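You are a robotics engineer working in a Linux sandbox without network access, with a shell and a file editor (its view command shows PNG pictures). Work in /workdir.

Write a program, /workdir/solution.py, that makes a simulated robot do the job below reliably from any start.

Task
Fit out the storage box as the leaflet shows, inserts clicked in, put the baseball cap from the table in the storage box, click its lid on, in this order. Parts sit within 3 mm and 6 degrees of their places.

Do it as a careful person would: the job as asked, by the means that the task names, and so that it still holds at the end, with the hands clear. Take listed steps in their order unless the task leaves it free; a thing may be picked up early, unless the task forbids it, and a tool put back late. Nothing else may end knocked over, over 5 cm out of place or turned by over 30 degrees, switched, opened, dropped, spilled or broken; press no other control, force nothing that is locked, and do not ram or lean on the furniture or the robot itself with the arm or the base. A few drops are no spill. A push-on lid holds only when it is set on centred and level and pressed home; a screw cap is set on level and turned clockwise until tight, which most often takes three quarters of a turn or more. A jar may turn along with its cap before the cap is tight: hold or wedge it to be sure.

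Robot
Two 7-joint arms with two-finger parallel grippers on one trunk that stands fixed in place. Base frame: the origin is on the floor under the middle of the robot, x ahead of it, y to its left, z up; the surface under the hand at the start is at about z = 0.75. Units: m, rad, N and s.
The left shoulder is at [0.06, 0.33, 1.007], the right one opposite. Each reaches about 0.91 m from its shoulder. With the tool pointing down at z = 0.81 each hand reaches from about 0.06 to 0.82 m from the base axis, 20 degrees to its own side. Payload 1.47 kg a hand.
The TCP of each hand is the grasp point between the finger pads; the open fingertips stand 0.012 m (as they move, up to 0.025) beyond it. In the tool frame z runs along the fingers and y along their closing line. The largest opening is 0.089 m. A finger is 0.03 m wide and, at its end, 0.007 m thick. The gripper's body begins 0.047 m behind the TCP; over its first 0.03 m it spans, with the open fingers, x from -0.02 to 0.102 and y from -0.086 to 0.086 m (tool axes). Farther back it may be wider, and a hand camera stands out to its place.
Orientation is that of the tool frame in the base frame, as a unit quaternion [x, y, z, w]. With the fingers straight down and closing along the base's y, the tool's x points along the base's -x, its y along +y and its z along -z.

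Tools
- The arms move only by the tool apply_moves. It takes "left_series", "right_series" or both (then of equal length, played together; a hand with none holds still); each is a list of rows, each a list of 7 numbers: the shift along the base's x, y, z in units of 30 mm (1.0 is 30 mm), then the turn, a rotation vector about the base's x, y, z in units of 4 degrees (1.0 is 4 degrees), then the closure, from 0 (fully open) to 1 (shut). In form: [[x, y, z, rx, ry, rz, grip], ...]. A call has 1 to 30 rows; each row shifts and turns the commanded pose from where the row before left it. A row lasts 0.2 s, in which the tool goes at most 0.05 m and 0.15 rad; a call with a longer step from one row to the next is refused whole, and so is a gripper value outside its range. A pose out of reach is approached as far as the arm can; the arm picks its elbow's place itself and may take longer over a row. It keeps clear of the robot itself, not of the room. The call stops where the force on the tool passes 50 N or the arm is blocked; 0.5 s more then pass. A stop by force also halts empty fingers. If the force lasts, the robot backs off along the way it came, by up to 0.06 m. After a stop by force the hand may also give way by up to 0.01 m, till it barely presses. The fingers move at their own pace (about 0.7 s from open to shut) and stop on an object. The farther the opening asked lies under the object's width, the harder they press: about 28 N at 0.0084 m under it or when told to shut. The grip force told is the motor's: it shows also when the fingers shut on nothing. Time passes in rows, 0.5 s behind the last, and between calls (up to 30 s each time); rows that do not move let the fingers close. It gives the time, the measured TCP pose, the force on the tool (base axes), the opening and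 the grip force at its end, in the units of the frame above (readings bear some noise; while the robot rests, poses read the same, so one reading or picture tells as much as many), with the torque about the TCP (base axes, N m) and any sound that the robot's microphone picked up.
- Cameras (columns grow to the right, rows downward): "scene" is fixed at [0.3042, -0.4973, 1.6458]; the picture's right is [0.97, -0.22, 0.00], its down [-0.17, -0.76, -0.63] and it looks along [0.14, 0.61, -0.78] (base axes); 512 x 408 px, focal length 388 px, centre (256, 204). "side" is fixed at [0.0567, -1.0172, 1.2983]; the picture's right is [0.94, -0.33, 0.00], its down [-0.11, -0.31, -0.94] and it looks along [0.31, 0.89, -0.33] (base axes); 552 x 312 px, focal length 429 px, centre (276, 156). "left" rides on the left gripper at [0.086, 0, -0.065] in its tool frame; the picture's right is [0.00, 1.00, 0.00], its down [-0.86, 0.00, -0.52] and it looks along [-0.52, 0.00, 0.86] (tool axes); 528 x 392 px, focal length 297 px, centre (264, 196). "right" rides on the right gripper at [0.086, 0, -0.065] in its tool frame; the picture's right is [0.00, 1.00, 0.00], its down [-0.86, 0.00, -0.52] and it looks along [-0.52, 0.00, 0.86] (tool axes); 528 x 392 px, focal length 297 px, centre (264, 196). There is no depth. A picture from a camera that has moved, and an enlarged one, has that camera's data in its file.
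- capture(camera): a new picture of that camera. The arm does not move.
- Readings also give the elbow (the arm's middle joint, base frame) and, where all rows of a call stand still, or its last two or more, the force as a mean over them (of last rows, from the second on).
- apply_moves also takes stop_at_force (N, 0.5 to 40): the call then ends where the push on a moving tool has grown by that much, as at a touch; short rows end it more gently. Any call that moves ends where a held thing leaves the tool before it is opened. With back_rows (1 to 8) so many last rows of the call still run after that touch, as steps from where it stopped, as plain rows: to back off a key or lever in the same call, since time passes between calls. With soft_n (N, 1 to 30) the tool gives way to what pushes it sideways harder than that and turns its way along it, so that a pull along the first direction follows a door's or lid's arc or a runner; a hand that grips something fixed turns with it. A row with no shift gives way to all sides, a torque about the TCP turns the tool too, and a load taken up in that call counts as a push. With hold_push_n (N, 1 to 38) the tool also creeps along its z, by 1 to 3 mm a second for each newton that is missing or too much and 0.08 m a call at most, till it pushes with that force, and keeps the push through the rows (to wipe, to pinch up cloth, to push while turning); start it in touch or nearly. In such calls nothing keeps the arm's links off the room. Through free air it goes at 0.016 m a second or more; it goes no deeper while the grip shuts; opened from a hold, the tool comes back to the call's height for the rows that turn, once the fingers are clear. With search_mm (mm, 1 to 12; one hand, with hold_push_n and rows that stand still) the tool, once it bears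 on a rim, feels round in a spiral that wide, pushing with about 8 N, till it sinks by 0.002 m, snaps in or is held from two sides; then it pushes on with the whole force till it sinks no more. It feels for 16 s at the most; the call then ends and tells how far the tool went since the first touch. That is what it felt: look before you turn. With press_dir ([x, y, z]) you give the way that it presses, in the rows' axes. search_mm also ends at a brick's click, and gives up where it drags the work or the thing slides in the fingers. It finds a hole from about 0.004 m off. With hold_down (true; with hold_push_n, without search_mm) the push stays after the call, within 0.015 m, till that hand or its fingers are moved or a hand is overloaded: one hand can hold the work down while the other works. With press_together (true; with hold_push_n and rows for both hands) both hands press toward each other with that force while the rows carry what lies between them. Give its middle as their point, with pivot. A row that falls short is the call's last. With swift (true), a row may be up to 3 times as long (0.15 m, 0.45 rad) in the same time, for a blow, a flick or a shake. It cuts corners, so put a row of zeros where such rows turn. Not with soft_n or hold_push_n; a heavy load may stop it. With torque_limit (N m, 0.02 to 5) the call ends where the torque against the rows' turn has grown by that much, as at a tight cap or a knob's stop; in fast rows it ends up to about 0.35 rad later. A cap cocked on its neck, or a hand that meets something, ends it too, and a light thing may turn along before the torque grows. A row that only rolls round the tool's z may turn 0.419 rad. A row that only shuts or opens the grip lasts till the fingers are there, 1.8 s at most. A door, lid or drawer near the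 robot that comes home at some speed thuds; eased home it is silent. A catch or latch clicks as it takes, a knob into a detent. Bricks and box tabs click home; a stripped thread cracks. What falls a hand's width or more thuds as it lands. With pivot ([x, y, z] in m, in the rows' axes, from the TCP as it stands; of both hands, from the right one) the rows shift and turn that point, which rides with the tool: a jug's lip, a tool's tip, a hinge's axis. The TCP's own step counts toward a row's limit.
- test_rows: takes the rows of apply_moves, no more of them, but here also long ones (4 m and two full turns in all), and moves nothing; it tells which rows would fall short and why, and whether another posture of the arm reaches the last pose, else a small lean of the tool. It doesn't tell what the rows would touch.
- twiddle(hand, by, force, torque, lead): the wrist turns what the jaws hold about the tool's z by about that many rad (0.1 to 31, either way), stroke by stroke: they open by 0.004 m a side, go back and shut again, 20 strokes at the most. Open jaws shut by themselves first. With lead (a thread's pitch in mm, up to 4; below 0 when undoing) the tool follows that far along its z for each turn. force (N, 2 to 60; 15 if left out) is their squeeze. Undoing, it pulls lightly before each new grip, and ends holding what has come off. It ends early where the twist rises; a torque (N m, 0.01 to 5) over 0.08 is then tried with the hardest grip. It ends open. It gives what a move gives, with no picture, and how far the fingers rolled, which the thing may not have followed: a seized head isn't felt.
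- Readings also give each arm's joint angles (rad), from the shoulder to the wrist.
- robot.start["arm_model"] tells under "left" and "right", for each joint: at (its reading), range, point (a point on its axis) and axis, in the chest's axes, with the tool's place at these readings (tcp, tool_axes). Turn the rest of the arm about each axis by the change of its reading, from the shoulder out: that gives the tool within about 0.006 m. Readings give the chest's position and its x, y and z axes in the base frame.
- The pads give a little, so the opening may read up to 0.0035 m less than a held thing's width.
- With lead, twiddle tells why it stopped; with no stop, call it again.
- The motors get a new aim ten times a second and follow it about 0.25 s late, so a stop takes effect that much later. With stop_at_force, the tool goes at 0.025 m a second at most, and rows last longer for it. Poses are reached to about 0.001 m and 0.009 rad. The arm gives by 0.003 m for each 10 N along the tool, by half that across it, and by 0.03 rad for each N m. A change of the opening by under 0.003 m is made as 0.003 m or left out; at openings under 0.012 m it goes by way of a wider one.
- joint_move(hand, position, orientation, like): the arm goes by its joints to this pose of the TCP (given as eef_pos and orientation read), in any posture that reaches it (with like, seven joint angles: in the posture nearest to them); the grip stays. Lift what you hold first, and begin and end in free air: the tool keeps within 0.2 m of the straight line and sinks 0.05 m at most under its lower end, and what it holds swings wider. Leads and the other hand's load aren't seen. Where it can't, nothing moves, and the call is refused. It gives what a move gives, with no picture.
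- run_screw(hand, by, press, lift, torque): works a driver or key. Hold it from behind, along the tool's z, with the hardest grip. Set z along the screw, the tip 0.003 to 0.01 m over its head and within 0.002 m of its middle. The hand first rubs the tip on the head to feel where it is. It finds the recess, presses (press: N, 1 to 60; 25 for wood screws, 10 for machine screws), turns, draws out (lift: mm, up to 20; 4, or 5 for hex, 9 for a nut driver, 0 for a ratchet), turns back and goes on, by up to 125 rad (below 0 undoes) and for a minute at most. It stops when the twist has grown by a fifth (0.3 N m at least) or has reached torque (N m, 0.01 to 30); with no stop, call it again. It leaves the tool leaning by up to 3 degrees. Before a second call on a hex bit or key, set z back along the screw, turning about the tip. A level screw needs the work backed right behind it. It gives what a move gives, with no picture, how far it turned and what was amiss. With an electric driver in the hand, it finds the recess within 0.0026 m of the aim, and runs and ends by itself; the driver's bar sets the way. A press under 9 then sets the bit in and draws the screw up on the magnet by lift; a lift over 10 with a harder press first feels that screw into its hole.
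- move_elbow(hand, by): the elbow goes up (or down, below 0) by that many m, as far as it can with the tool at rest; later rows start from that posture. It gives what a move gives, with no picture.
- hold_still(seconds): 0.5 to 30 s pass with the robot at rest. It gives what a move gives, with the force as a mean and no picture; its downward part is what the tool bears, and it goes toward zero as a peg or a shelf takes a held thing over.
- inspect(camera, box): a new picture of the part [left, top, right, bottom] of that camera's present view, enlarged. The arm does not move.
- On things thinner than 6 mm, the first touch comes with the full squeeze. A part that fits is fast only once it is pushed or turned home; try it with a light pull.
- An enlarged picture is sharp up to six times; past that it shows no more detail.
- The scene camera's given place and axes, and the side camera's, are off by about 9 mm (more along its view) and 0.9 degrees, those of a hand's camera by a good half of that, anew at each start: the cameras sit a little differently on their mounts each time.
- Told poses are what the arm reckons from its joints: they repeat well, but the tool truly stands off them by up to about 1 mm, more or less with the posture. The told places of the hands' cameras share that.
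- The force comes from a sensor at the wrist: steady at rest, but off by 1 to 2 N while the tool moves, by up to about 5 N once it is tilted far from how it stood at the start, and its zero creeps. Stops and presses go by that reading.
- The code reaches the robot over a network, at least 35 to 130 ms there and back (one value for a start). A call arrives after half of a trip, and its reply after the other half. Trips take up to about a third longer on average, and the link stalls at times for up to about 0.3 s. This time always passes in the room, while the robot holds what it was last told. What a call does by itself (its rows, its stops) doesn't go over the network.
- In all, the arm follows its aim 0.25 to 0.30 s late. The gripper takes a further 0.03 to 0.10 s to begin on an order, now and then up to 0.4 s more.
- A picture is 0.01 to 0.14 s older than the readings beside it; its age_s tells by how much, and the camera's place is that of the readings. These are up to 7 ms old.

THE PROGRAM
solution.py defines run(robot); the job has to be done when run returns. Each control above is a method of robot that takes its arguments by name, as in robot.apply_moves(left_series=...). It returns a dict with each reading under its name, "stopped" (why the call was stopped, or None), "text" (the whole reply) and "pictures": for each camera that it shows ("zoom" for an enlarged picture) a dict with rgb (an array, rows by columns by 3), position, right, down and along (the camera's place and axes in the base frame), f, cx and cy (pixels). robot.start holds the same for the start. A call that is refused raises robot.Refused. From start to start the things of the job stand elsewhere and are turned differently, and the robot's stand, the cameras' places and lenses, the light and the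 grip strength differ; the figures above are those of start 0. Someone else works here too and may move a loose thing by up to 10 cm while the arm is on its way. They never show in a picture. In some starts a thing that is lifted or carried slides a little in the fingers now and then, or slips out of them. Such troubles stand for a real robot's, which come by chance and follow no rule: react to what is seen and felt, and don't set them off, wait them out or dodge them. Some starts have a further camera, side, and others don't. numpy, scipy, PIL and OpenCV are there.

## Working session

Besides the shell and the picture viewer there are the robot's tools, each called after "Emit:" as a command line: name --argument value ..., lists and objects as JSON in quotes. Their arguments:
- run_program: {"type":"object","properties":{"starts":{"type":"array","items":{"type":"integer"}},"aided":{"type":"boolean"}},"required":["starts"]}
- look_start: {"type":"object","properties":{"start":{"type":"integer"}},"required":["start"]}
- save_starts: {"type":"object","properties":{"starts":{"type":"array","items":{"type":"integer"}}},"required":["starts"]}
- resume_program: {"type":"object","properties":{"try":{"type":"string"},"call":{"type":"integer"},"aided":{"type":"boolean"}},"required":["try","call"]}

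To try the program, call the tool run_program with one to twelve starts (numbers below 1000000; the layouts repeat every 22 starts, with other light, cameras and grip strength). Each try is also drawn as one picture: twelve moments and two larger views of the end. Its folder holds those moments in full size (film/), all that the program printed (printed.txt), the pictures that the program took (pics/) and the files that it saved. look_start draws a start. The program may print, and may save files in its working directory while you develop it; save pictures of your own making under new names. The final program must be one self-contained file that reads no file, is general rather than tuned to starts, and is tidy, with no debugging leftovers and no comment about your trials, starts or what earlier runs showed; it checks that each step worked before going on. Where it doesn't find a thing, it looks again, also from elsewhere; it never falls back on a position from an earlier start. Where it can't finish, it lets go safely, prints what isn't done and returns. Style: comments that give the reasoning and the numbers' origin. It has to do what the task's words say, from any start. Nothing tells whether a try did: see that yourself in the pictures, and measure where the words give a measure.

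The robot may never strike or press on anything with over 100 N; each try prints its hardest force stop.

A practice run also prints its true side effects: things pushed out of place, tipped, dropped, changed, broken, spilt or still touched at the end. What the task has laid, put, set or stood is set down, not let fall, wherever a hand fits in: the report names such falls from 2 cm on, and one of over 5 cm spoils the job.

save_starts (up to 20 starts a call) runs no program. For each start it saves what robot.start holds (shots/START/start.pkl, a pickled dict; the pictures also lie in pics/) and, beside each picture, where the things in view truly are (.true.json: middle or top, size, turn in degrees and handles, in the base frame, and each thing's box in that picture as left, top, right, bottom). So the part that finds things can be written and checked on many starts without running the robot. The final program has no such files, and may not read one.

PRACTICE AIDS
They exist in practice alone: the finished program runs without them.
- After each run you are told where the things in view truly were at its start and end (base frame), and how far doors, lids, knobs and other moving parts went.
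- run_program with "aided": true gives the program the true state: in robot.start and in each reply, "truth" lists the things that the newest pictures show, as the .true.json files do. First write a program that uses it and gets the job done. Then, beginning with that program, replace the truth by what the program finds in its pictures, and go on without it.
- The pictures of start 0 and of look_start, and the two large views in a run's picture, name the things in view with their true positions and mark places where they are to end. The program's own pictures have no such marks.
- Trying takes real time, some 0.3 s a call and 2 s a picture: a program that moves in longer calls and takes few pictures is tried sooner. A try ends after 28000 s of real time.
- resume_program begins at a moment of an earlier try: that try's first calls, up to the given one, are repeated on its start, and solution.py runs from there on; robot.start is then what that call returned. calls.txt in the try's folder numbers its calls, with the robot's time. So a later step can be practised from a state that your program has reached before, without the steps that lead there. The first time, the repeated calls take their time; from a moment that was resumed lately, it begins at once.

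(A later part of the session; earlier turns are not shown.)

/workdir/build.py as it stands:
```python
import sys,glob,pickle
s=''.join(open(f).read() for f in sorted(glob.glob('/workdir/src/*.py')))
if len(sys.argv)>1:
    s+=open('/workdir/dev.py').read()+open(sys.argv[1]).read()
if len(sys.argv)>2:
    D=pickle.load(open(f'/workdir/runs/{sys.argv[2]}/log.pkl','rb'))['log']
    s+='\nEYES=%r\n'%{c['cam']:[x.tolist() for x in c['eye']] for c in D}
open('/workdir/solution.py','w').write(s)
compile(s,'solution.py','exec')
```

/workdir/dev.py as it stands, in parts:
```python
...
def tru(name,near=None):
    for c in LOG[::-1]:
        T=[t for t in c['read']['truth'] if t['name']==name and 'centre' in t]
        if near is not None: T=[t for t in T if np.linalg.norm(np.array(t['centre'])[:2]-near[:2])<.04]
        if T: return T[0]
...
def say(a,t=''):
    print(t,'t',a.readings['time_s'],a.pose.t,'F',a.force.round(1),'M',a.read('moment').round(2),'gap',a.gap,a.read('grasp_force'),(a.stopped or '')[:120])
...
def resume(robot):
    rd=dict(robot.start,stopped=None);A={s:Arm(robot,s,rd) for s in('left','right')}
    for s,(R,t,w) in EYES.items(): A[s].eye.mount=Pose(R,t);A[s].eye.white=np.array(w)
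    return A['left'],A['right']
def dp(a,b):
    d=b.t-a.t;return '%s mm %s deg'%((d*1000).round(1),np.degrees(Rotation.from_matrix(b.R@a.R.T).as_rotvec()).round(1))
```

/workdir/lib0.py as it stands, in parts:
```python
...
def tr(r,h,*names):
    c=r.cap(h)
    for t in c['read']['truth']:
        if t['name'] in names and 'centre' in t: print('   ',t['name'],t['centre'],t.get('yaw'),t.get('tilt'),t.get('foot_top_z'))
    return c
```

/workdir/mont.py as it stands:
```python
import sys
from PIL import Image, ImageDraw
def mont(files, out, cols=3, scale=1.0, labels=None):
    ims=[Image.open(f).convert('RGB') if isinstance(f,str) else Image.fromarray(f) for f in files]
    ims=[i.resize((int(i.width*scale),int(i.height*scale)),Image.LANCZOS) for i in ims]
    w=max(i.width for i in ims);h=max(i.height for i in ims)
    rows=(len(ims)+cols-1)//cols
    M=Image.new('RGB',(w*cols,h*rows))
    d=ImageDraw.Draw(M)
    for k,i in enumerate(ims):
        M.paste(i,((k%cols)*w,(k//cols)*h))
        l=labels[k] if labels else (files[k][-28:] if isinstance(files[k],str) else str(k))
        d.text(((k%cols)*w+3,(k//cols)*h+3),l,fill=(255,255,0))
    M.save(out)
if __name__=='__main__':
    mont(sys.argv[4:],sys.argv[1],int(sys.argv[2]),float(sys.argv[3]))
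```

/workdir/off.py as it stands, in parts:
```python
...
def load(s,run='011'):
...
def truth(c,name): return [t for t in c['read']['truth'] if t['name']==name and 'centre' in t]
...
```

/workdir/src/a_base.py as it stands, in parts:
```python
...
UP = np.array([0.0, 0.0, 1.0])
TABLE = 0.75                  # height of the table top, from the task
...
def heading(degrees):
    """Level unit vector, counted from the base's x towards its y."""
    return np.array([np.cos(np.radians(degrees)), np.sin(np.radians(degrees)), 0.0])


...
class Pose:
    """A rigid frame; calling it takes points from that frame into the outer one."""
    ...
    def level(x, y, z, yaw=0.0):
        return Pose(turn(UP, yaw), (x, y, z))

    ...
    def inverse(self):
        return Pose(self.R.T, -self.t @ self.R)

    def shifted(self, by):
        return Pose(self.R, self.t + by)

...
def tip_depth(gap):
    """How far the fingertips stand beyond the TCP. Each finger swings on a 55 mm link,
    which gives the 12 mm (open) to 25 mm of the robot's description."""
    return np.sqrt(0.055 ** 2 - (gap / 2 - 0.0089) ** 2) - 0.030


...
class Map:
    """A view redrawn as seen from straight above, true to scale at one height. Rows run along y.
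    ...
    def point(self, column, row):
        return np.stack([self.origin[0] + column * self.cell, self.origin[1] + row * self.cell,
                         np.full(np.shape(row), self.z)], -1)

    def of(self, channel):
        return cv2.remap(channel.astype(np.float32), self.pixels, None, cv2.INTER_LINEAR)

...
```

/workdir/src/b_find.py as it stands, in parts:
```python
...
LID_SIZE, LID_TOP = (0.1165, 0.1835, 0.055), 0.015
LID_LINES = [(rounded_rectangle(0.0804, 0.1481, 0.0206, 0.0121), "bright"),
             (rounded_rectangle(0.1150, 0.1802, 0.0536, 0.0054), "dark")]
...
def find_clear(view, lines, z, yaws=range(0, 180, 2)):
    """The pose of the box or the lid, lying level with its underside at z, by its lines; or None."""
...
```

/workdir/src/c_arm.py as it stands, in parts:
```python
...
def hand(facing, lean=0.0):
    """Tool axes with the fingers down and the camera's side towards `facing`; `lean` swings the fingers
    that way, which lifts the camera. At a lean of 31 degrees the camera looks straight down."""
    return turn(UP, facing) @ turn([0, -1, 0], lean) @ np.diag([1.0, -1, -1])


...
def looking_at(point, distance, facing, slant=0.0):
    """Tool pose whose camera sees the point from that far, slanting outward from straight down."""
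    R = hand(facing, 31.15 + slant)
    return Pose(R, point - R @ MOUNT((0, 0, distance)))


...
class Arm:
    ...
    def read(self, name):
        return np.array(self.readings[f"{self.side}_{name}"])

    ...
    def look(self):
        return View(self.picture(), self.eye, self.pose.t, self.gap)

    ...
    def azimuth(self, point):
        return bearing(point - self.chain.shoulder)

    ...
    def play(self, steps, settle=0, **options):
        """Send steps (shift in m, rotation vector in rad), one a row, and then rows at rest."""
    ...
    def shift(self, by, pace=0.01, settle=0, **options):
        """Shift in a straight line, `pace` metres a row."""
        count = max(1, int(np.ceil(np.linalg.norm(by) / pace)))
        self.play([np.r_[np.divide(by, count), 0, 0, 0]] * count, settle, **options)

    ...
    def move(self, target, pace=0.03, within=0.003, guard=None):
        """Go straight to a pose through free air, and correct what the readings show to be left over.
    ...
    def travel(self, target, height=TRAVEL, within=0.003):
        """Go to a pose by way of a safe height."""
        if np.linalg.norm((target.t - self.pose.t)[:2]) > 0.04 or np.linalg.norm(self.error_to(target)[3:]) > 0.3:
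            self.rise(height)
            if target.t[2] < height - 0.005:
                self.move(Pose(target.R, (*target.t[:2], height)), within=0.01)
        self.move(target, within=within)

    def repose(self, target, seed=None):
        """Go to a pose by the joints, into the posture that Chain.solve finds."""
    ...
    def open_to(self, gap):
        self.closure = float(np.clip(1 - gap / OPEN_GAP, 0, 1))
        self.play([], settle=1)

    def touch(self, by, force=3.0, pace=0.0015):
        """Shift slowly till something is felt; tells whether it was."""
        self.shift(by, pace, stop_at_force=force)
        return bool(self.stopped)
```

View /workdir/v/a.png

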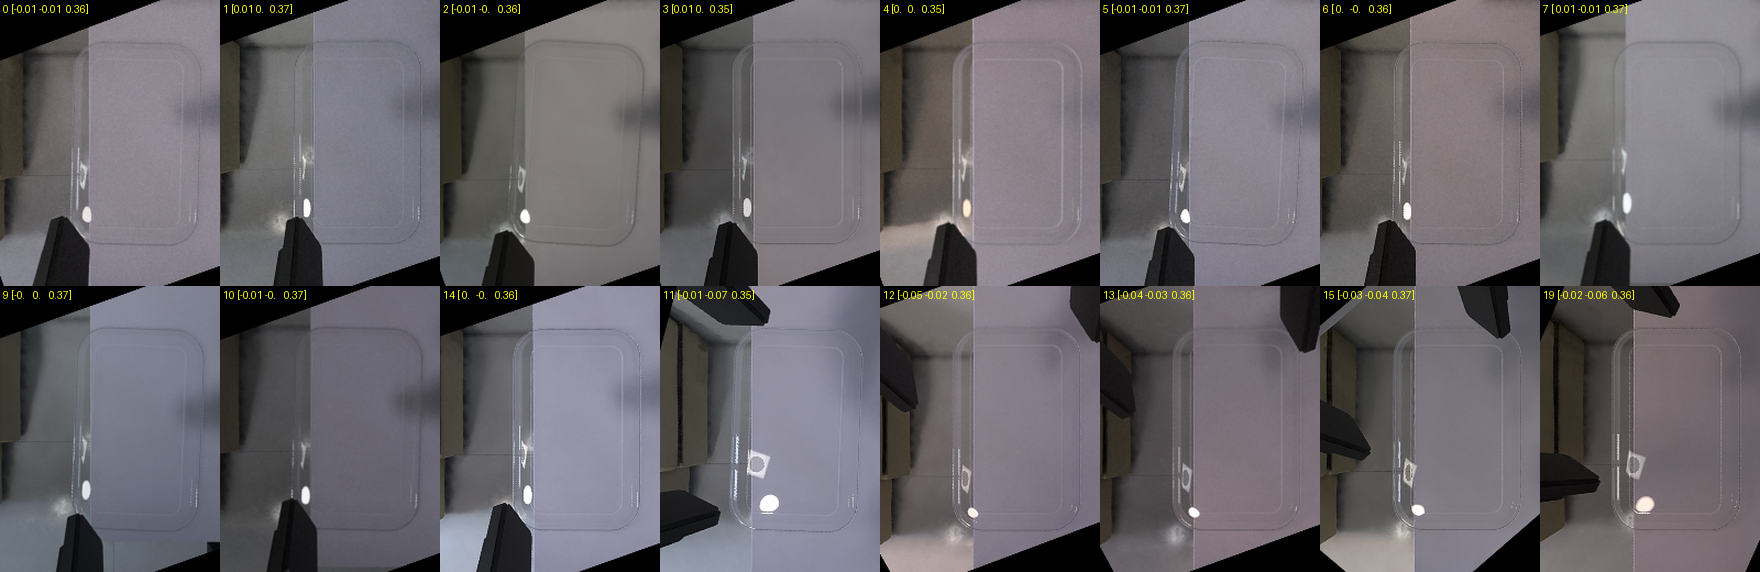

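```bash
cd /workdir; cat >> src/b_find.py <<'E'


def find_table_edge(view, lid):
    """The y of the table's left edge, which runs along x: the first long step to the darker floor
    beyond the lid's right side. None where the view doesn't show one."""
    chart = Map(view, TABLE, 0.002)
    rows, columns = np.indices(chart.free.shape)
    points = chart.point(columns, rows)
    log = chart.of(np.log(view.grey + 10))
    use = chart.free[:-4] & chart.free[4:] & (np.abs(points[2:-2, :, 0] - lid.t[0] - 0.05) < 0.18)
    falls = np.array([np.median(fall[ok]) if ok.sum() > 40 else 0 for fall, ok in zip(log[:-4] - log[4:], use)])
    ys = points[2:-2, 0, 1]
    steep = np.nonzero((falls > 0.09) & (ys > lid.t[1] - LID_SIZE[0]))[0]
    if not len(steep):
        return None
    first = steep[steep < steep[0] + 5]
    return np.average(ys[first], weights=falls[first])
E
cat > t9.py <<'E'
from off import *
for run,SS in(('011',S),('007',(11,12,13,15,19))):
  for s in SS:
    D=load(s,run);out=[]
    for c in D['log']:
        if c['f']>400 or c['cam']!='left': continue
        t=truth(c,'box lid')
        if not t: continue
        v=c['v'];ce=np.array(t[0]['centre']);d=np.linalg.norm(v.camera.t[:2]-ce[:2])
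        if d>.12: continue
        l=find_clear(v,LID_LINES,TABLE)
        e=find_table_edge(v,Pose(None,ce))
        out.append((None if l is None else ((l.t-ce)[:2]*1000).round(1).tolist()+[round(l.yaw-t[0]['yaw'],1)],e and round(e,4)))
    print(s,out)
E
python3 t9.py | sed 's/np.float64//g'; tail -3 runs/020_start0/calls.txt
```

```text
0 [([-0.7, 2.8, (0.8)], (0.8005)), ([-0.6, 2.4, (0.6)], (0.8014))]
1 [([1.6, -0.2, (-0.1)], (0.599)), ([-0.6, -2.8, (-0.1)], (0.4366))]
2 [([0.1, 2.4, (0.4)], (0.7513)), ([-0.7, 1.9, (0.5)], (0.7516))]
3 [([1.3, 0.9, (0.1)], (0.592)), (None, (0.556))]
4 [([-0.0, 1.5, (-0.2)], (0.5063)), (None, (0.5043))]
5 [([0.3, 1.7, (0.1)], (0.5998)), ([0.1, 1.2, (-0.0)], (0.6006))]
6 [([-0.2, 0.5, (0.5)], (0.5983)), ([-0.0, -0.4, (0.4)], (0.3974))]
7 [([0.6, 1.0, (-0.1)], (0.6994)), ([0.4, -0.5, (0.1)], (0.699))]
9 [([-0.2, -0.6, (-0.2)], (0.6987)), ([0.3, -0.8, (-0.1)], (0.6989))]
10 [([0.9, 1.2, (-0.5)], (0.6495)), ([0.6, 1.0, (-0.3)], (0.6498))]
14 [([-0.6, 1.2, (-0.1)], (0.6491)), ([-28.5, 0.9, (-0.1)], (0.4879))]
11 [([-1.3, 2.0, (-0.1)], (0.6992)), ([-1.5, 2.1, (-0.0)], (0.6997))]
12 [([-0.4, 1.0, (-0.1)], (0.5991)), ([-1.1, 1.3, (-0.1)], (0.4431))]
13 [([-0.3, 0.9, (-0.0)], (0.6482)), ([-0.3, 1.3, (-0.0)], (0.4926))]
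15 [([-0.7, -0.5, (-0.1)], (0.5417)), ([-0.2, 0.0, (-0.1)], (0.5069))]
19 [([0.5, 2.0, (-0.1)], (0.4951)), ([0.2, 1.6, (-0.1)], (0.4581))]
269 362.4 s capture
270 362.5 s capture
271 362.6 s capture
```

```bash
cd /workdir; cat > t10.py <<'E'
from off import *
from scipy.signal import find_peaks
for run,SS in(('011',S),('007',(11,12,13,15,19))):
  for s in SS:
    D=load(s,run)
    for c in D['log']:
        if c['f']>400 or c['cam']!='left': continue
        t=truth(c,'box lid')
        if not t: continue
        view=c['v'];ce=np.array(t[0]['centre']);d=np.linalg.norm(view.camera.t[:2]-ce[:2])
        if d>.12: continue
        chart = Map(view, TABLE, 0.002)
        rows, columns = np.indices(chart.free.shape)
        points = chart.point(columns, rows)
        use = chart.free[:-4] & chart.free[4:] & (np.abs(points[2:-2, :, 0] - ce[0] - 0.05) < 0.18)
        F=[]
        for ch in(np.log(view.grey+10),view.blue,view.red):
            m=chart.of(ch);F.append(np.array([np.median(f[ok]) if ok.sum()>40 else 0 for f,ok in zip(m[:-4]-m[4:],use)]))
        ys=points[2:-2,0,1];pk=find_peaks(F[0],height=.06,distance=4)[0]
        print(s,round(ce[1],2),round(view.camera.t[2],2),' '.join('%.3f(%.2f %.2f %.2f n%d)'%(ys[k],F[0][k],F[1][k],F[2][k],use[k].sum()) for k in pk if ce[1]-.12<ys[k]<ce[1]+.25))
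E
python3 t10.py
```

```text
0 0.71 1.12 0.803(0.27 0.06 0.01 n169) 0.825(0.09 -0.00 -0.00 n165) 0.887(0.07 0.00 0.01 n153) 0.913(0.24 0.01 -0.01 n148)
0 0.71 1.02 0.633(0.07 -0.01 -0.00 n118) 0.803(0.27 0.07 0.01 n105) 0.831(0.12 0.03 -0.01 n100) 0.891(0.10 -0.00 0.00 n89) 0.909(0.39 0.02 -0.01 n85) 0.951(1.13 0.06 -0.04 n78)
1 0.52 1.12 0.602(0.21 0.06 0.01 n180) 0.702(0.08 -0.00 0.00 n165) 0.728(0.28 0.03 -0.01 n161)
1 0.52 1.02 0.403(0.07 0.01 -0.01 n126) 0.437(0.13 0.00 -0.01 n131) 0.601(0.11 0.08 0.01 n117) 0.629(0.18 -0.01 0.00 n112) 0.639(0.10 0.04 -0.01 n110) 0.703(0.11 -0.00 0.00 n98) 0.725(0.42 0.06 -0.01 n94) 0.763(1.21 0.06 -0.02 n88)
2 0.66 1.12 0.750(0.24 0.04 0.03 n166) 0.834(0.11 0.00 0.00 n151) 0.860(0.27 0.02 -0.01 n146)
2 0.66 1.01 0.754(0.23 0.05 0.02 n100) 0.772(0.08 0.01 -0.00 n97) 0.834(0.17 0.00 0.01 n85) 0.854(0.37 0.05 -0.01 n81) 0.894(1.16 0.05 -0.03 n73)
3 0.67 1.11 0.592(0.11 -0.01 0.00 n180) 0.752(0.42 0.04 0.02 n180) 0.778(0.08 0.00 -0.00 n175) 0.790(0.35 0.01 0.02 n173) 0.852(0.06 0.00 -0.00 n162) 0.872(0.27 0.02 -0.01 n158) 0.918(0.94 0.04 -0.02 n150)
3 0.67 1.01 0.555(0.19 -0.02 0.02 n108) 0.587(0.20 -0.02 0.00 n144) 0.753(0.49 0.03 0.03 n113) 0.777(0.07 0.00 0.00 n109) 0.789(0.27 0.01 0.03 n107) 0.847(0.10 0.00 0.00 n96) 0.867(0.41 0.02 -0.00 n92) 0.907(1.03 0.06 -0.03 n85)
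4 0.62 1.11 0.506(0.15 0.00 -0.02 n180) 0.540(0.15 -0.00 -0.01 n180) 0.702(0.44 0.09 -0.01 n177) 0.726(0.08 0.01 -0.01 n173) 0.738(0.32 0.08 -0.03 n171) 0.820(0.29 0.01 -0.01 n155) 0.868(0.95 0.07 -0.04 n146)
4 0.62 1.01 0.503(0.26 0.01 -0.03 n120) 0.535(0.18 -0.01 -0.02 n141) 0.703(0.36 0.08 -0.02 n111) 0.725(0.10 0.02 -0.01 n107) 0.737(0.35 0.10 -0.04 n105) 0.801(0.08 -0.01 0.01 n93) 0.815(0.43 0.01 -0.01 n91) 0.855(1.08 0.06 -0.04 n83)
5 0.51 1.12 0.602(0.44 0.05 0.01 n174) 0.628(0.14 0.02 -0.01 n169) 0.690(0.06 -0.00 0.01 n158) 0.718(0.25 0.01 -0.01 n152)
5 0.51 1.02 0.604(0.40 0.06 0.00 n106) 0.628(0.16 0.01 -0.01 n102) 0.690(0.07 -0.00 0.01 n90) 0.712(0.37 0.02 0.00 n86) 0.754(1.05 0.03 -0.03 n78)
6 0.51 1.12 0.601(0.35 0.06 0.01 n178) 0.621(0.10 0.00 -0.01 n175) 0.631(0.13 0.04 -0.01 n173) 0.719(0.35 0.06 -0.02 n157)
6 0.51 1.02 0.397(0.14 0.01 -0.02 n129) 0.429(0.12 -0.00 -0.01 n127) 0.601(0.46 0.07 -0.00 n113) 0.621(0.12 -0.01 0.00 n109) 0.631(0.21 0.05 -0.02 n107) 0.697(0.10 -0.00 0.00 n95) 0.713(0.51 0.06 -0.03 n92) 0.753(1.07 0.07 -0.05 n85)
7 0.61 1.13 0.486(0.09 0.00 0.00 n180) 0.700(0.15 0.06 0.01 n180) 0.788(0.08 0.00 0.00 n173) 0.814(0.25 0.01 -0.01 n169)
7 0.61 1.03 0.697(0.13 0.06 0.02 n121) 0.715(0.10 -0.01 -0.00 n118) 0.789(0.08 0.00 0.00 n105) 0.809(0.33 0.03 -0.01 n102) 0.851(1.07 0.09 -0.02 n94)
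9 0.61 1.12 0.700(0.20 0.07 0.01 n176) 0.818(0.22 0.01 -0.00 n155)
9 0.61 1.02 0.701(0.20 0.06 0.01 n110) 0.729(0.07 0.03 -0.01 n105) 0.815(0.35 0.02 -0.00 n90) 0.855(1.09 0.03 -0.01 n83)
10 0.56 1.13 0.651(0.27 0.07 0.02 n174) 0.673(0.06 0.00 -0.00 n167) 0.749(0.06 -0.00 0.00 n157) 0.771(0.25 0.00 -0.00 n153)
10 0.56 1.03 0.652(0.23 0.07 0.02 n109) 0.680(0.07 0.01 0.00 n104) 0.748(0.09 0.00 0.00 n92) 0.768(0.30 0.01 -0.00 n88) 0.810(1.02 0.06 -0.03 n81)
14 0.57 1.12 0.451(0.13 -0.00 0.01 n180) 0.491(0.07 -0.01 -0.01 n180) 0.651(0.35 0.06 0.00 n178) 0.689(0.24 0.04 -0.02 n171) 0.749(0.07 -0.00 0.00 n161) 0.771(0.28 0.04 -0.01 n157) 0.817(1.12 0.03 -0.01 n149)
14 0.57 1.02 0.488(0.17 -0.01 -0.01 n122) 0.652(0.45 0.06 -0.00 n112) 0.676(0.08 0.01 -0.01 n107) 0.688(0.31 0.06 -0.02 n105) 0.744(0.10 -0.00 0.01 n96) 0.766(0.39 0.05 -0.02 n92) 0.804(1.25 0.05 -0.01 n85)
11 0.62 1.11 0.702(0.27 0.04 0.01 n180) 0.730(0.19 0.01 -0.00 n148) 0.742(0.11 0.00 0.00 n143) 0.758(0.09 -0.00 0.00 n140) 0.770(0.24 0.01 -0.00 n139) 0.820(0.91 0.01 -0.01 n143)
11 0.62 1.11 0.703(0.26 0.04 0.01 n155) 0.731(0.20 0.01 -0.00 n156) 0.773(0.21 0.02 -0.01 n161) 0.823(0.96 0.02 -0.02 n169)
12 0.52 1.11 0.445(0.07 -0.00 -0.01 n180) 0.599(0.21 0.07 -0.00 n180) 0.611(0.12 0.01 -0.01 n156) 0.639(0.20 0.05 -0.02 n153) 0.667(0.11 0.00 -0.00 n147) 0.677(0.27 0.01 -0.01 n147) 0.731(0.80 0.07 -0.04 n158)
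12 0.52 1.11 0.401(0.15 -0.00 0.01 n149) 0.443(0.10 -0.01 -0.01 n180) 0.603(0.21 0.05 -0.00 n180) 0.637(0.13 0.04 -0.01 n180) 0.707(0.19 0.00 -0.00 n136) 0.757(1.10 0.07 -0.03 n106)
13 0.57 1.12 0.493(0.08 -0.01 -0.00 n180) 0.647(0.31 0.05 0.02 n158) 0.659(0.25 0.00 -0.00 n153) 0.687(0.32 0.02 0.02 n142) 0.729(0.21 0.01 -0.01 n139) 0.781(1.13 0.07 -0.04 n146)
13 0.57 1.12 0.493(0.12 -0.01 -0.00 n157) 0.647(0.30 0.03 0.02 n180) 0.659(0.19 0.01 0.01 n180) 0.691(0.23 0.01 0.01 n180) 0.757(0.18 0.01 -0.01 n141) 0.807(0.68 0.02 -0.02 n112)
15 0.62 1.13 0.506(0.08 0.01 -0.01 n180) 0.542(0.13 0.00 -0.01 n180) 0.696(0.28 0.06 0.00 n152) 0.708(0.22 0.02 -0.01 n146) 0.736(0.30 0.05 -0.02 n137) 0.774(0.11 0.00 0.00 n139) 0.784(0.24 0.01 0.00 n143) 0.834(0.99 0.01 -0.01 n154)
15 0.62 1.13 0.507(0.11 0.01 -0.01 n180) 0.543(0.09 0.00 -0.01 n145) 0.695(0.34 0.04 0.01 n180) 0.707(0.13 0.02 -0.00 n180) 0.739(0.25 0.05 -0.02 n180) 0.795(0.12 0.00 0.00 n140) 0.847(0.90 0.03 -0.01 n116)
19 0.57 1.12 0.495(0.21 -0.01 -0.01 n180) 0.647(0.35 0.04 0.02 n158) 0.661(0.22 0.01 -0.00 n151) 0.689(0.38 0.03 0.00 n145) 0.731(0.40 0.08 -0.04 n144) 0.783(1.08 0.07 -0.06 n155)
19 0.57 1.12 0.458(0.11 -0.00 -0.01 n180) 0.494(0.15 -0.01 -0.01 n180) 0.646(0.37 0.03 0.01 n170) 0.660(0.22 0.01 -0.00 n175) 0.688(0.34 0.03 0.00 n180) 0.734(0.29 0.04 -0.02 n148) 0.784(1.10 0.07 -0.08 n132)
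```

```bash
cd /workdir; python3 - <<'E'
s=open('src/b_find.py').read()
s=s[:s.index('def find_table_edge')]+'''def find_table_edge(view, lid):
    """The y of the table's left edge, which runs along x; None where the view doesn't show it.
    It is the first long step beyond the lid's right side to something darker and less blue: the floor."""
    chart = Map(view, TABLE, 0.002)
    points = chart.point(*np.indices(chart.free.shape)[::-1])[2:-2]
    use = chart.free[:-4] & chart.free[4:] & (np.abs(points[..., 0] - lid.t[0] - 0.05) < 0.18)
    darker, greyer = (np.array([np.median(fall[ok]) if ok.sum() > 40 else 0 for fall, ok in zip(m[:-4] - m[4:], use)])
                      for m in (chart.of(np.log(view.grey + 10)), chart.of(view.blue)))
    ys = points[:, 0, 1]
    steps = np.nonzero((darker > 0.07) & (greyer > 0.02) & (ys > lid.t[1] - LID_SIZE[0]))[0]
    return ys[steps[steps < steps[0] + 4]].mean() if len(steps) else None
'''
open('src/b_find.py','w').write(s)
E
python3 t9.py | sed 's/np.float64//g'
cat > exp/e7.py <<'E'
def others(robot):
    robot.capture(camera='scene');robot.capture(camera='side')
def st(n):
    t=tru(n);print('   ',n,t['centre'],t['yaw'],t['tilt'],t['foot_top_z'])
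def experiment(robot):
    L,R=resume(robot);L.play([],1)
    P=np.array([.6,.71,TABLE]);L.travel(looking_at(P,.36,20));v=L.look()
    lid=find_clear(v,LID_LINES,TABLE);edge=find_table_edge(v,lid);print(lid.t,lid.yaw,edge);st('box lid')
    corner=lid((-.1165+.055,-.1835+.055,0));print(corner)
    by=edge+.008-corner[1]+.0;print('drag',by)
    by=edge-.045-lid.t[1];print('drag',by)
    az=L.azimuth(lid.t);Rr=hand(az,15);P=lid.t+[0,-.03,LID_TOP]
    T=Pose(Rr,P-Rr@[-.012,0,tip_depth(.06)]);L.open_to(.06)
    L.travel(T.shifted(.008*UP));L.touch(-.015*UP,3);say(L,'touch');print(dp(T,L.pose))
    L.shift(-.002*UP);say(L,'p');L.shift([0,by,0],.005,1);say(L,'dragged');L.shift(.05*UP);L.open_to(1)
    L.travel(looking_at(lid.t+[0,by,0],.36,20));v=L.look()
    lid=find_clear(v,LID_LINES,TABLE);edge=find_table_edge(v,lid);print(lid.t,lid.yaw,edge);st('box lid')
    R.move(looking_at(np.array([.55,.62,.80]),.55,80,58))
    az=lid.yaw+90-28;Rr=np.c_[heading(az+90),UP,heading(az)]
    corner=lid((-.1165+.055,-.1835+.055,.0075));tip=corner+(.040-.055)*heading(az);print('tip',tip)
    T=Pose(Rr,tip-tip_depth(.012)*heading(az));L.open_to(.045)
    A=T.shifted(-.06*heading(az))
    L.repose(A.shifted(.2*UP),[-1.19,1.2,0.08,1.2,1.48,1.55,-0.77]);print(L.read('joint angles'))
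    L.move(A,.015,.001);say(L,'low');L.look();R.look();others(robot)
    L.move(T,.005,.001,guard=6);say(L,'in');L.look();R.look();st('box lid')
    L.open_to(0);say(L,'grip');L.look();R.look();st('box lid')
    for h in(.05,.05,.05,.1):
        L.shift(h*UP,.008,3);say(L,'up');L.look();R.look();st('box lid')
    others(robot);print(T.t,az)
E
python3 build.py exp/e7.py 012_start0
```

```text
0 [([-0.7, 2.8, (0.8)], (0.7998)), ([-0.6, 2.4, (0.6)], (0.8016))]
1 [([1.6, -0.2, (-0.1)], (0.5986)), ([-0.6, -2.8, (-0.1)], (0.5996))]
2 [([0.1, 2.4, (0.4)], (0.7513)), ([-0.7, 1.9, (0.5)], (0.7515))]
3 [([1.3, 0.9, (0.1)], (0.749)), (None, (0.7504))]
4 [([-0.0, 1.5, (-0.2)], (0.6996)), (None, (0.7025))]
5 [([0.3, 1.7, (0.1)], (0.601)), ([0.1, 1.2, (-0.0)], (0.6005))]
6 [([-0.2, 0.5, (0.5)], (0.5978)), ([-0.0, -0.4, (0.4)], (0.5984))]
7 [([0.6, 1.0, (-0.1)], (0.6995)), ([0.4, -0.5, (0.1)], (0.6981))]
9 [([-0.2, -0.6, (-0.2)], (0.6988)), ([0.3, -0.8, (-0.1)], (0.6978))]
10 [([0.9, 1.2, (-0.5)], (0.6483)), ([0.6, 1.0, (-0.3)], (0.6486))]
14 [([-0.6, 1.2, (-0.1)], (0.6499)), ([-28.5, 0.9, (-0.1)], (0.6525))]
11 [([-1.3, 2.0, (-0.1)], (0.6991)), ([-1.5, 2.1, (-0.0)], (0.6995))]
12 [([-0.4, 1.0, (-0.1)], (0.5996)), ([-1.1, 1.3, (-0.1)], (0.6001))]
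13 [([-0.3, 0.9, (-0.0)], (0.6485)), ([-0.3, 1.3, (-0.0)], (0.6496))]
15 [([-0.7, -0.5, (-0.1)], (0.6967)), ([-0.2, 0.0, (-0.1)], (0.6979))]
19 [([0.5, 2.0, (-0.1)], (0.6501)), ([0.2, 1.6, (-0.1)], (0.6491))]
```

Emit:
resume_program --try "020_start0" --call 267 --aided true

```text
start 0: the program ran to its end; ended at 418 s after 48 calls; force stops 0; side effects: cap box/cap is still touched; picture: runs/021_start0/film.png
truly, at the start (base frame, m): storage box middle [0.652, 0.4, 0.8], turned -90.0 degrees; crown support middle [0.503, 0.096, 0.779], turned -41.0 degrees; brim rest middle [0.39, -0.218, 0.768], turned 0.0 degrees; cedar ring middle [0.386, -0.114, 0.766], turned -89.0 degrees; drying capsule middle [0.552, -0.114, 0.768], turned 98.0 degrees; cedar ring middle [0.467, -0.126, 0.766], turned -17.0 degrees; drying capsule middle [0.509, -0.277, 0.76], turned 45.0 degrees; baseball cap middle [0.766, 0.153, 0.766], its own corners [[0.63, 0.236, 0.754], [0.63, 0.09, 0.758], [0.843, 0.073, 0.77], [0.841, 0.204, 0.754]], 72% lying open; storage box top [0.652, 0.4, 0.753], turned -90.0 degrees; box lid middle [0.598, 0.713, 0.758], turned -92.0 degrees; cap storage board middle [0.455, 0.012, 0.754], turned -89.0 degrees
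truly, at the end (base frame, m): storage box middle [0.652, 0.399, 0.8], turned -90.0 degrees; crown support middle [0.651, 0.4, 0.774], turned -90.0 degrees; brim rest middle [0.553, 0.4, 0.765], turned -91.0 degrees; cedar ring middle [0.467, -0.126, 0.766], turned -17.0 degrees; drying capsule middle [0.509, -0.277, 0.76], turned 45.0 degrees; baseball cap middle [0.665, 0.402, 0.788], its own corners [[0.519, 0.442, 0.77], [0.566, 0.307, 0.758], [0.736, 0.361, 0.758], [0.715, 0.44, 0.756]], 57% lying open; box lid middle [0.591, 0.756, 0.953], turned -93.0 degrees; cap storage board middle [0.455, 0.012, 0.754], turned -89.0 degrees
[0.597  0.7158 0.75  ] -91.2104167604125 0.7998438924175268
    box lid [0.598, 0.713, 0.758] -92.0 0 [0.75, 0.765]
[0.4698 0.78   0.75  ]
drag 0.027821553286311418
drag 0.03902228810041242
touch t 373.6 [0.6032 0.6899 0.789 ] F [-0.4 -0.1 -0.4] M [ 0.04 -0.06  0.  ] gap 0.06 0.0 stopped in row 7 (left hand): the force on the tool changed by as much as was asked; the commanded pose now lies on the 
[1.2 0.5 0.8] mm [ 0.  -0.1  0.1] deg
p t 374.5 [0.6029 0.6899 0.789 ] F [ 0.2 -0.4  2.1] M [ 0.04 -0.05  0.  ] gap 0.06 0.7 
dragged t 376.9 [0.6025 0.7288 0.7888] F [-0.3 -1.4  2.9] M [-0.01 -0.04 -0.01] gap 0.06 0.2 
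[0.5978 0.7525 0.75  ] -91.84782868972083 0.801520857306681
    box lid [0.598, 0.75, 0.758] -92.0 0 [0.75, 0.765]
tip [0.4583 0.8255 0.7575]
[-1.457  1.033  0.033  1.089  1.333  1.887 -0.581]
low t 396.6 [0.3845 0.8676 0.7582] F [ 0.9 -0.1 -1.8] M [-0.16 -0.22 -0.04] gap 0.0448 0.1 
in t 403.6 [0.4361 0.8378 0.7574] F [ 0.8 -0.5 -2. ] M [-0.17 -0.24  0.02] gap 0.0448 0.2 
    box lid [0.598, 0.75, 0.758] -92.0 0 [0.75, 0.765]
grip t 405.1 [0.4362 0.8373 0.7579] F [ 1.  -0.3 -1. ] M [-0.45 -0.73  0.  ] gap 0.0148 27.8 
    box lid [0.598, 0.75, 0.758] -92.0 0 [0.75, 0.766]
up t 407.9 [0.4365 0.8373 0.8069] F [ 0.7 -0.5 -1.6] M [-0.34 -0.53  0.06] gap 0.0148 26.3 
    box lid [0.597, 0.752, 0.783] -92.0 8 [0.747, 0.82]
up t 410.8 [0.4369 0.8375 0.8563] F [ 0.6 -0.1 -2.4] M [-0.16 -0.22  0.  ] gap 0.0124 27.2 
    box lid [0.593, 0.755, 0.809] -92.0 15 [0.745, 0.873]
up t 413.6 [0.437  0.8375 0.9058] F [ 0.8 -0.3 -2.9] M [-0.1  -0.09  0.  ] gap 0.012 27.3 
    box lid [0.592, 0.756, 0.853] -93.0 17 [0.783, 0.923]
up t 417.7 [0.4365 0.8379 1.0062] F [ 0.9 -0.4 -2.8] M [-0.09 -0.09  0.01] gap 0.0116 26.5 
    box lid [0.591, 0.756, 0.953] -93.0 17 [0.882, 1.023]
[0.4367 0.8379 0.7575] -29.847828689720828
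```

```bash
cd /workdir; python3 mont.py v/a.png 5 0.62 $(ls runs/021_start0/pics/*.png | tail -19)
```

```text
(no output)
```

View /workdir/v/a.png

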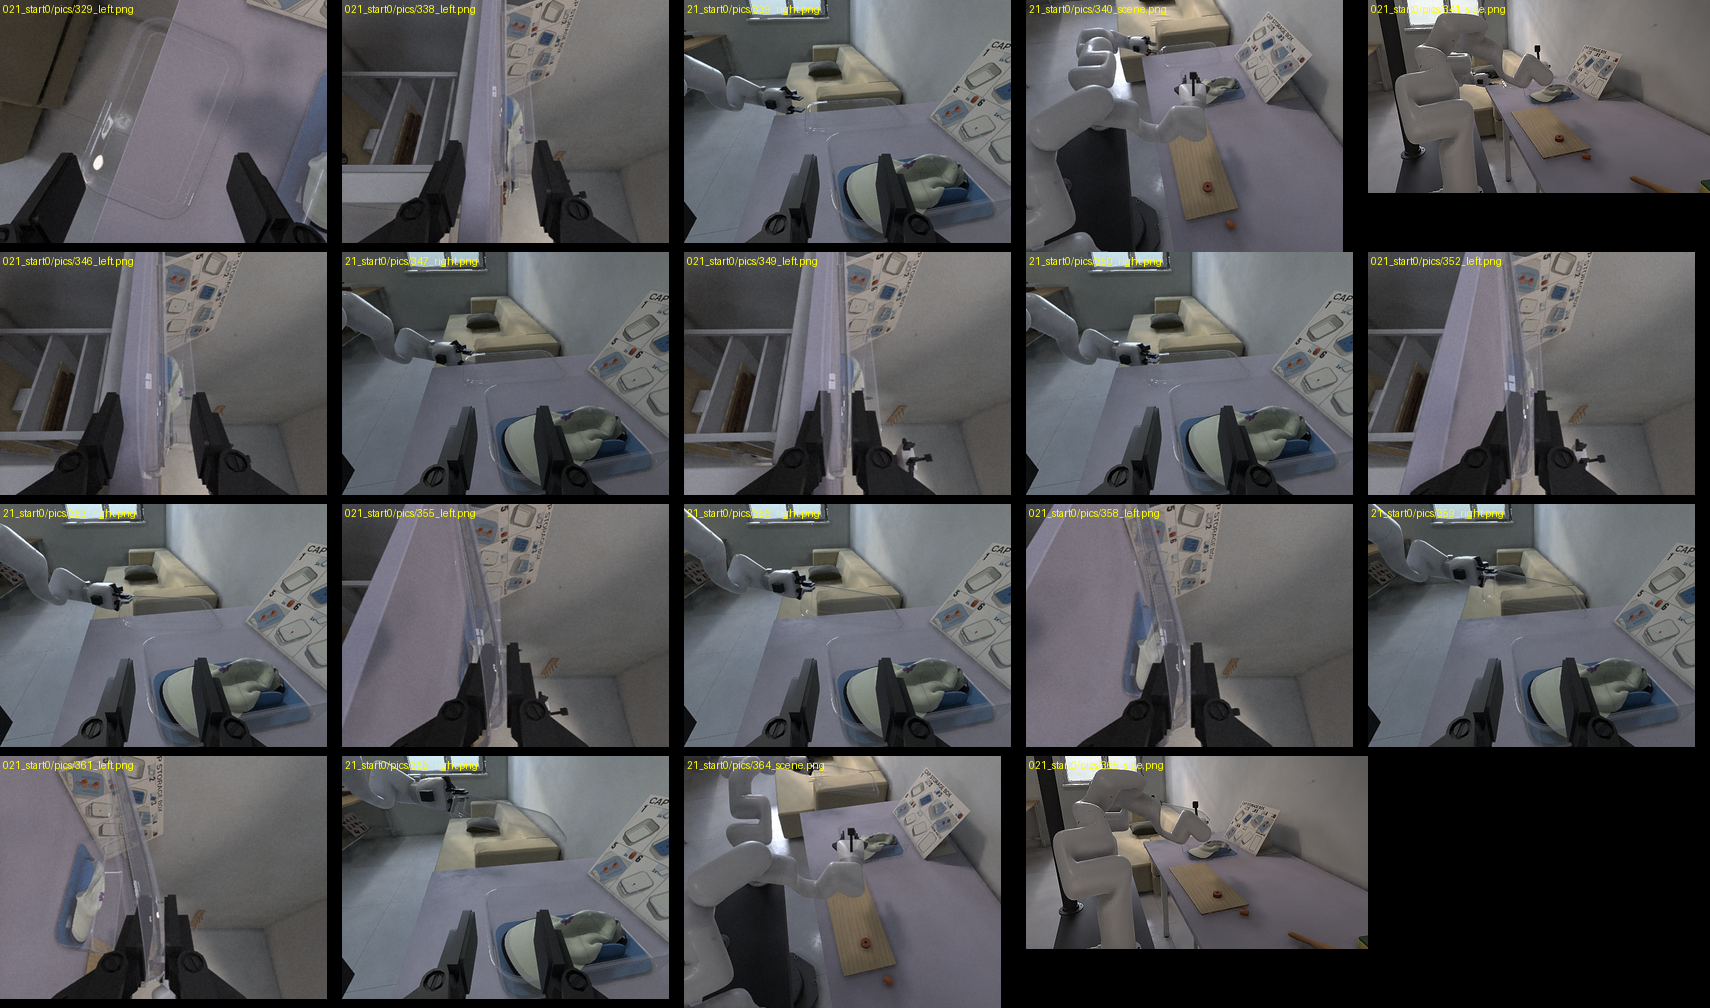

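```bash
cd /workdir
tail -6 runs/021_start0/calls.txt; cat > exp/e8.py <<'E'
def others(robot):
    robot.capture(camera='scene');robot.capture(camera='side')
def st(n):
    t=tru(n);print('   ',n,t['centre'],t['yaw'],t['tilt'],t['foot_top_z'])
def experiment(robot):
    L,R=resume(robot);L.closure=1.;L.play([],1)
    lid=Pose.level(.5978,.7525,.75,-91.85);az=-29.85
    held=Pose(np.c_[heading(az+90),UP,heading(az)],[.4367,.8379,.7575]).inverse()*lid
    box=Pose.level(.6517,.4012,.85-.008,-89.7)
    T=box*held.inverse();f=T.R[:,2];span=.385
    def at(d,over=.006): return T.shifted(span*np.sin(np.radians(d))*UP+(over+span*(1-np.cos(np.radians(d))))*f)
    R.move(looking_at(np.array([.62,.42,.84]),.42,65,55))
    L.move(at(17).shifted(.05*UP),.015,.001);say(L,'over');L.look();R.look();st('box lid');print(L.read('joint angles'))
    for d in(17,13,9,5.5):
        L.move(at(d),.005,.001,guard=6);say(L,d);L.look();R.look();st('box lid');st('storage box')
    L.open_to(.022);say(L,'open');R.look();st('box lid')
    for k in range(5):
        L.shift(-.011*f-.002*UP*(k<4),.003,1);say(L,'out');R.look();st('box lid');st('storage box')
    L.shift(-.02*f);L.shift(.15*UP);L.repose(looking_at(np.array([.652,.4,.86]),.3,0));L.open_to(1);L.look();st('box lid');others(robot)
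E
python3 build.py exp/e8.py 012_start0
```

```text
310 413.8 s capture
311 417.7 s apply_moves
312 417.8 s capture
313 417.9 s capture
314 418.0 s capture
315 418.1 s capture
```

Emit:
resume_program --try "021_start0" --call 311 --aided true

```text
start 0: the program ran to its end; ended at 460 s after 41 calls; force stops 0; side effects: none; picture: runs/022_start0/film.png
truly, at the start (base frame, m): storage box middle [0.652, 0.4, 0.8], turned -90.0 degrees; crown support middle [0.503, 0.096, 0.779], turned -41.0 degrees; brim rest middle [0.39, -0.218, 0.768], turned 0.0 degrees; cedar ring middle [0.386, -0.114, 0.766], turned -89.0 degrees; drying capsule middle [0.552, -0.114, 0.768], turned 98.0 degrees; cedar ring middle [0.467, -0.126, 0.766], turned -17.0 degrees; drying capsule middle [0.509, -0.277, 0.76], turned 45.0 degrees; baseball cap middle [0.766, 0.153, 0.766], its own corners [[0.63, 0.236, 0.754], [0.63, 0.09, 0.758], [0.843, 0.073, 0.77], [0.841, 0.204, 0.754]], 72% lying open; storage box top [0.652, 0.4, 0.753], turned -90.0 degrees; box lid middle [0.598, 0.713, 0.758], turned -92.0 degrees; cap storage board middle [0.455, 0.012, 0.754], turned -89.0 degrees
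truly, at the end (base frame, m): storage box middle [0.652, 0.399, 0.8], turned -90.0 degrees; crown support middle [0.651, 0.401, 0.774], turned -90.0 degrees; cedar ring middle [0.467, -0.126, 0.766], turned -17.0 degrees; drying capsule middle [0.509, -0.277, 0.76], turned 45.0 degrees; baseball cap middle [0.664, 0.403, 0.788], its own corners [[0.519, 0.443, 0.769], [0.565, 0.307, 0.758], [0.736, 0.361, 0.758], [0.714, 0.44, 0.756]], 57% lying open; box lid middle [0.651, 0.399, 0.851], turned -89.0 degrees; cap storage board middle [0.455, 0.012, 0.754], turned -89.0 degrees; cap storage leaflet middle [0.968, 0.47, 0.883], turned -88.0 degrees
over t 427.0 [0.5083 0.4696 1.0122] F [ 0.6 -0.2 -2.9] M [-0.1  -0.11  0.01] gap 0.0116 27.0 
    box lid [0.666, 0.395, 0.958] -90.0 17 [0.887, 1.029]
[-1.075 -0.068  0.274  2.569  1.813  1.415 -0.951]
17 t 432.4 [0.5075 0.4704 0.9624] F [ 0.6 -0.2 -3. ] M [-0.09 -0.12  0.01] gap 0.0116 27.6 
    box lid [0.665, 0.395, 0.908] -90.0 17 [0.836, 0.979]
    storage box [0.652, 0.399, 0.8] -90.0 0 [0.75, 0.85]
13 t 435.7 [0.5011 0.4731 0.9358] F [ 1.5 -0.2 -1.3] M [-0.36 -0.66  0.03] gap 0.0116 28.6 
    box lid [0.662, 0.396, 0.893] -90.0 14 [0.835, 0.952]
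    storage box [0.652, 0.399, 0.8] -90.0 0 [0.75, 0.85]
9 t 437.9 [0.497  0.4753 0.9102] F [ 0.9 -0.1 -0.9] M [-0.38 -0.72  0.03] gap 0.0128 27.9 
    box lid [0.66, 0.396, 0.88] -90.0 9 [0.837, 0.923]
    storage box [0.652, 0.399, 0.8] -90.0 0 [0.75, 0.85]
5.5 t 440.1 [0.4947 0.4769 0.8865] F [ 0.6  0.  -0.6] M [-0.39 -0.7   0.  ] gap 0.0136 27.5 
    box lid [0.659, 0.397, 0.868] -89.0 6 [0.839, 0.897]
    storage box [0.652, 0.399, 0.8] -90.0 0 [0.75, 0.85]
open t 441.3 [0.4945 0.4766 0.8856] F [ 0.7  0.1 -2.4] M [-0.17 -0.24 -0.03] gap 0.0228 0.2 
    box lid [0.659, 0.397, 0.865] -89.0 5 [0.839, 0.892]
out t 443.1 [0.4853 0.4827 0.884 ] F [ 1.  -0.3 -2.2] M [-0.15 -0.21 -0.02] gap 0.0228 0.2 
    box lid [0.652, 0.4, 0.865] -90.0 5 [0.84, 0.89]
    storage box [0.652, 0.399, 0.8] -90.0 0 [0.75, 0.85]
out t 444.8 [0.4753 0.4876 0.8821] F [ 1.1 -0.1 -2.3] M [-0.17 -0.23 -0.04] gap 0.0228 0.0 
    box lid [0.651, 0.399, 0.864] -90.0 4 [0.84, 0.888]
    storage box [0.652, 0.399, 0.8] -90.0 0 [0.75, 0.85]
out t 446.6 [0.4663 0.4927 0.8797] F [ 0.8 -0.1 -1.9] M [-0.12 -0.16  0.  ] gap 0.0228 0.5 
    box lid [0.651, 0.4, 0.863] -90.0 4 [0.84, 0.885]
    storage box [0.652, 0.399, 0.8] -90.0 0 [0.75, 0.85]
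out t 448.3 [0.4559 0.4977 0.8784] F [ 0.6 -0.2 -2.1] M [-0.13 -0.19  0.01] gap 0.0228 0.2 
    box lid [0.651, 0.399, 0.862] -90.0 4 [0.84, 0.883]
    storage box [0.652, 0.399, 0.8] -90.0 0 [0.75, 0.85]
out t 450.1 [0.4465 0.5028 0.8785] F [ 0.6 -0.3 -1.7] M [-0.15 -0.21  0.  ] gap 0.0228 0.1 
    box lid [0.651, 0.399, 0.851] -89.0 0 [0.843, 0.859]
    storage box [0.652, 0.399, 0.8] -90.0 0 [0.75, 0.85]
    box lid [0.651, 0.399, 0.851] -89.0 0 [0.843, 0.859]
```

```bash
cd /workdir; python3 mont.py v/a.png 4 0.8 $(ls runs/022_start0/pics/*.png | tail -19 | awk 'NR==1||NR==2||NR==3||NR==4||NR==9||NR==10||NR==11||NR==14||NR==16||NR==17||NR==18||NR==19')
```

```text
(no output)
```

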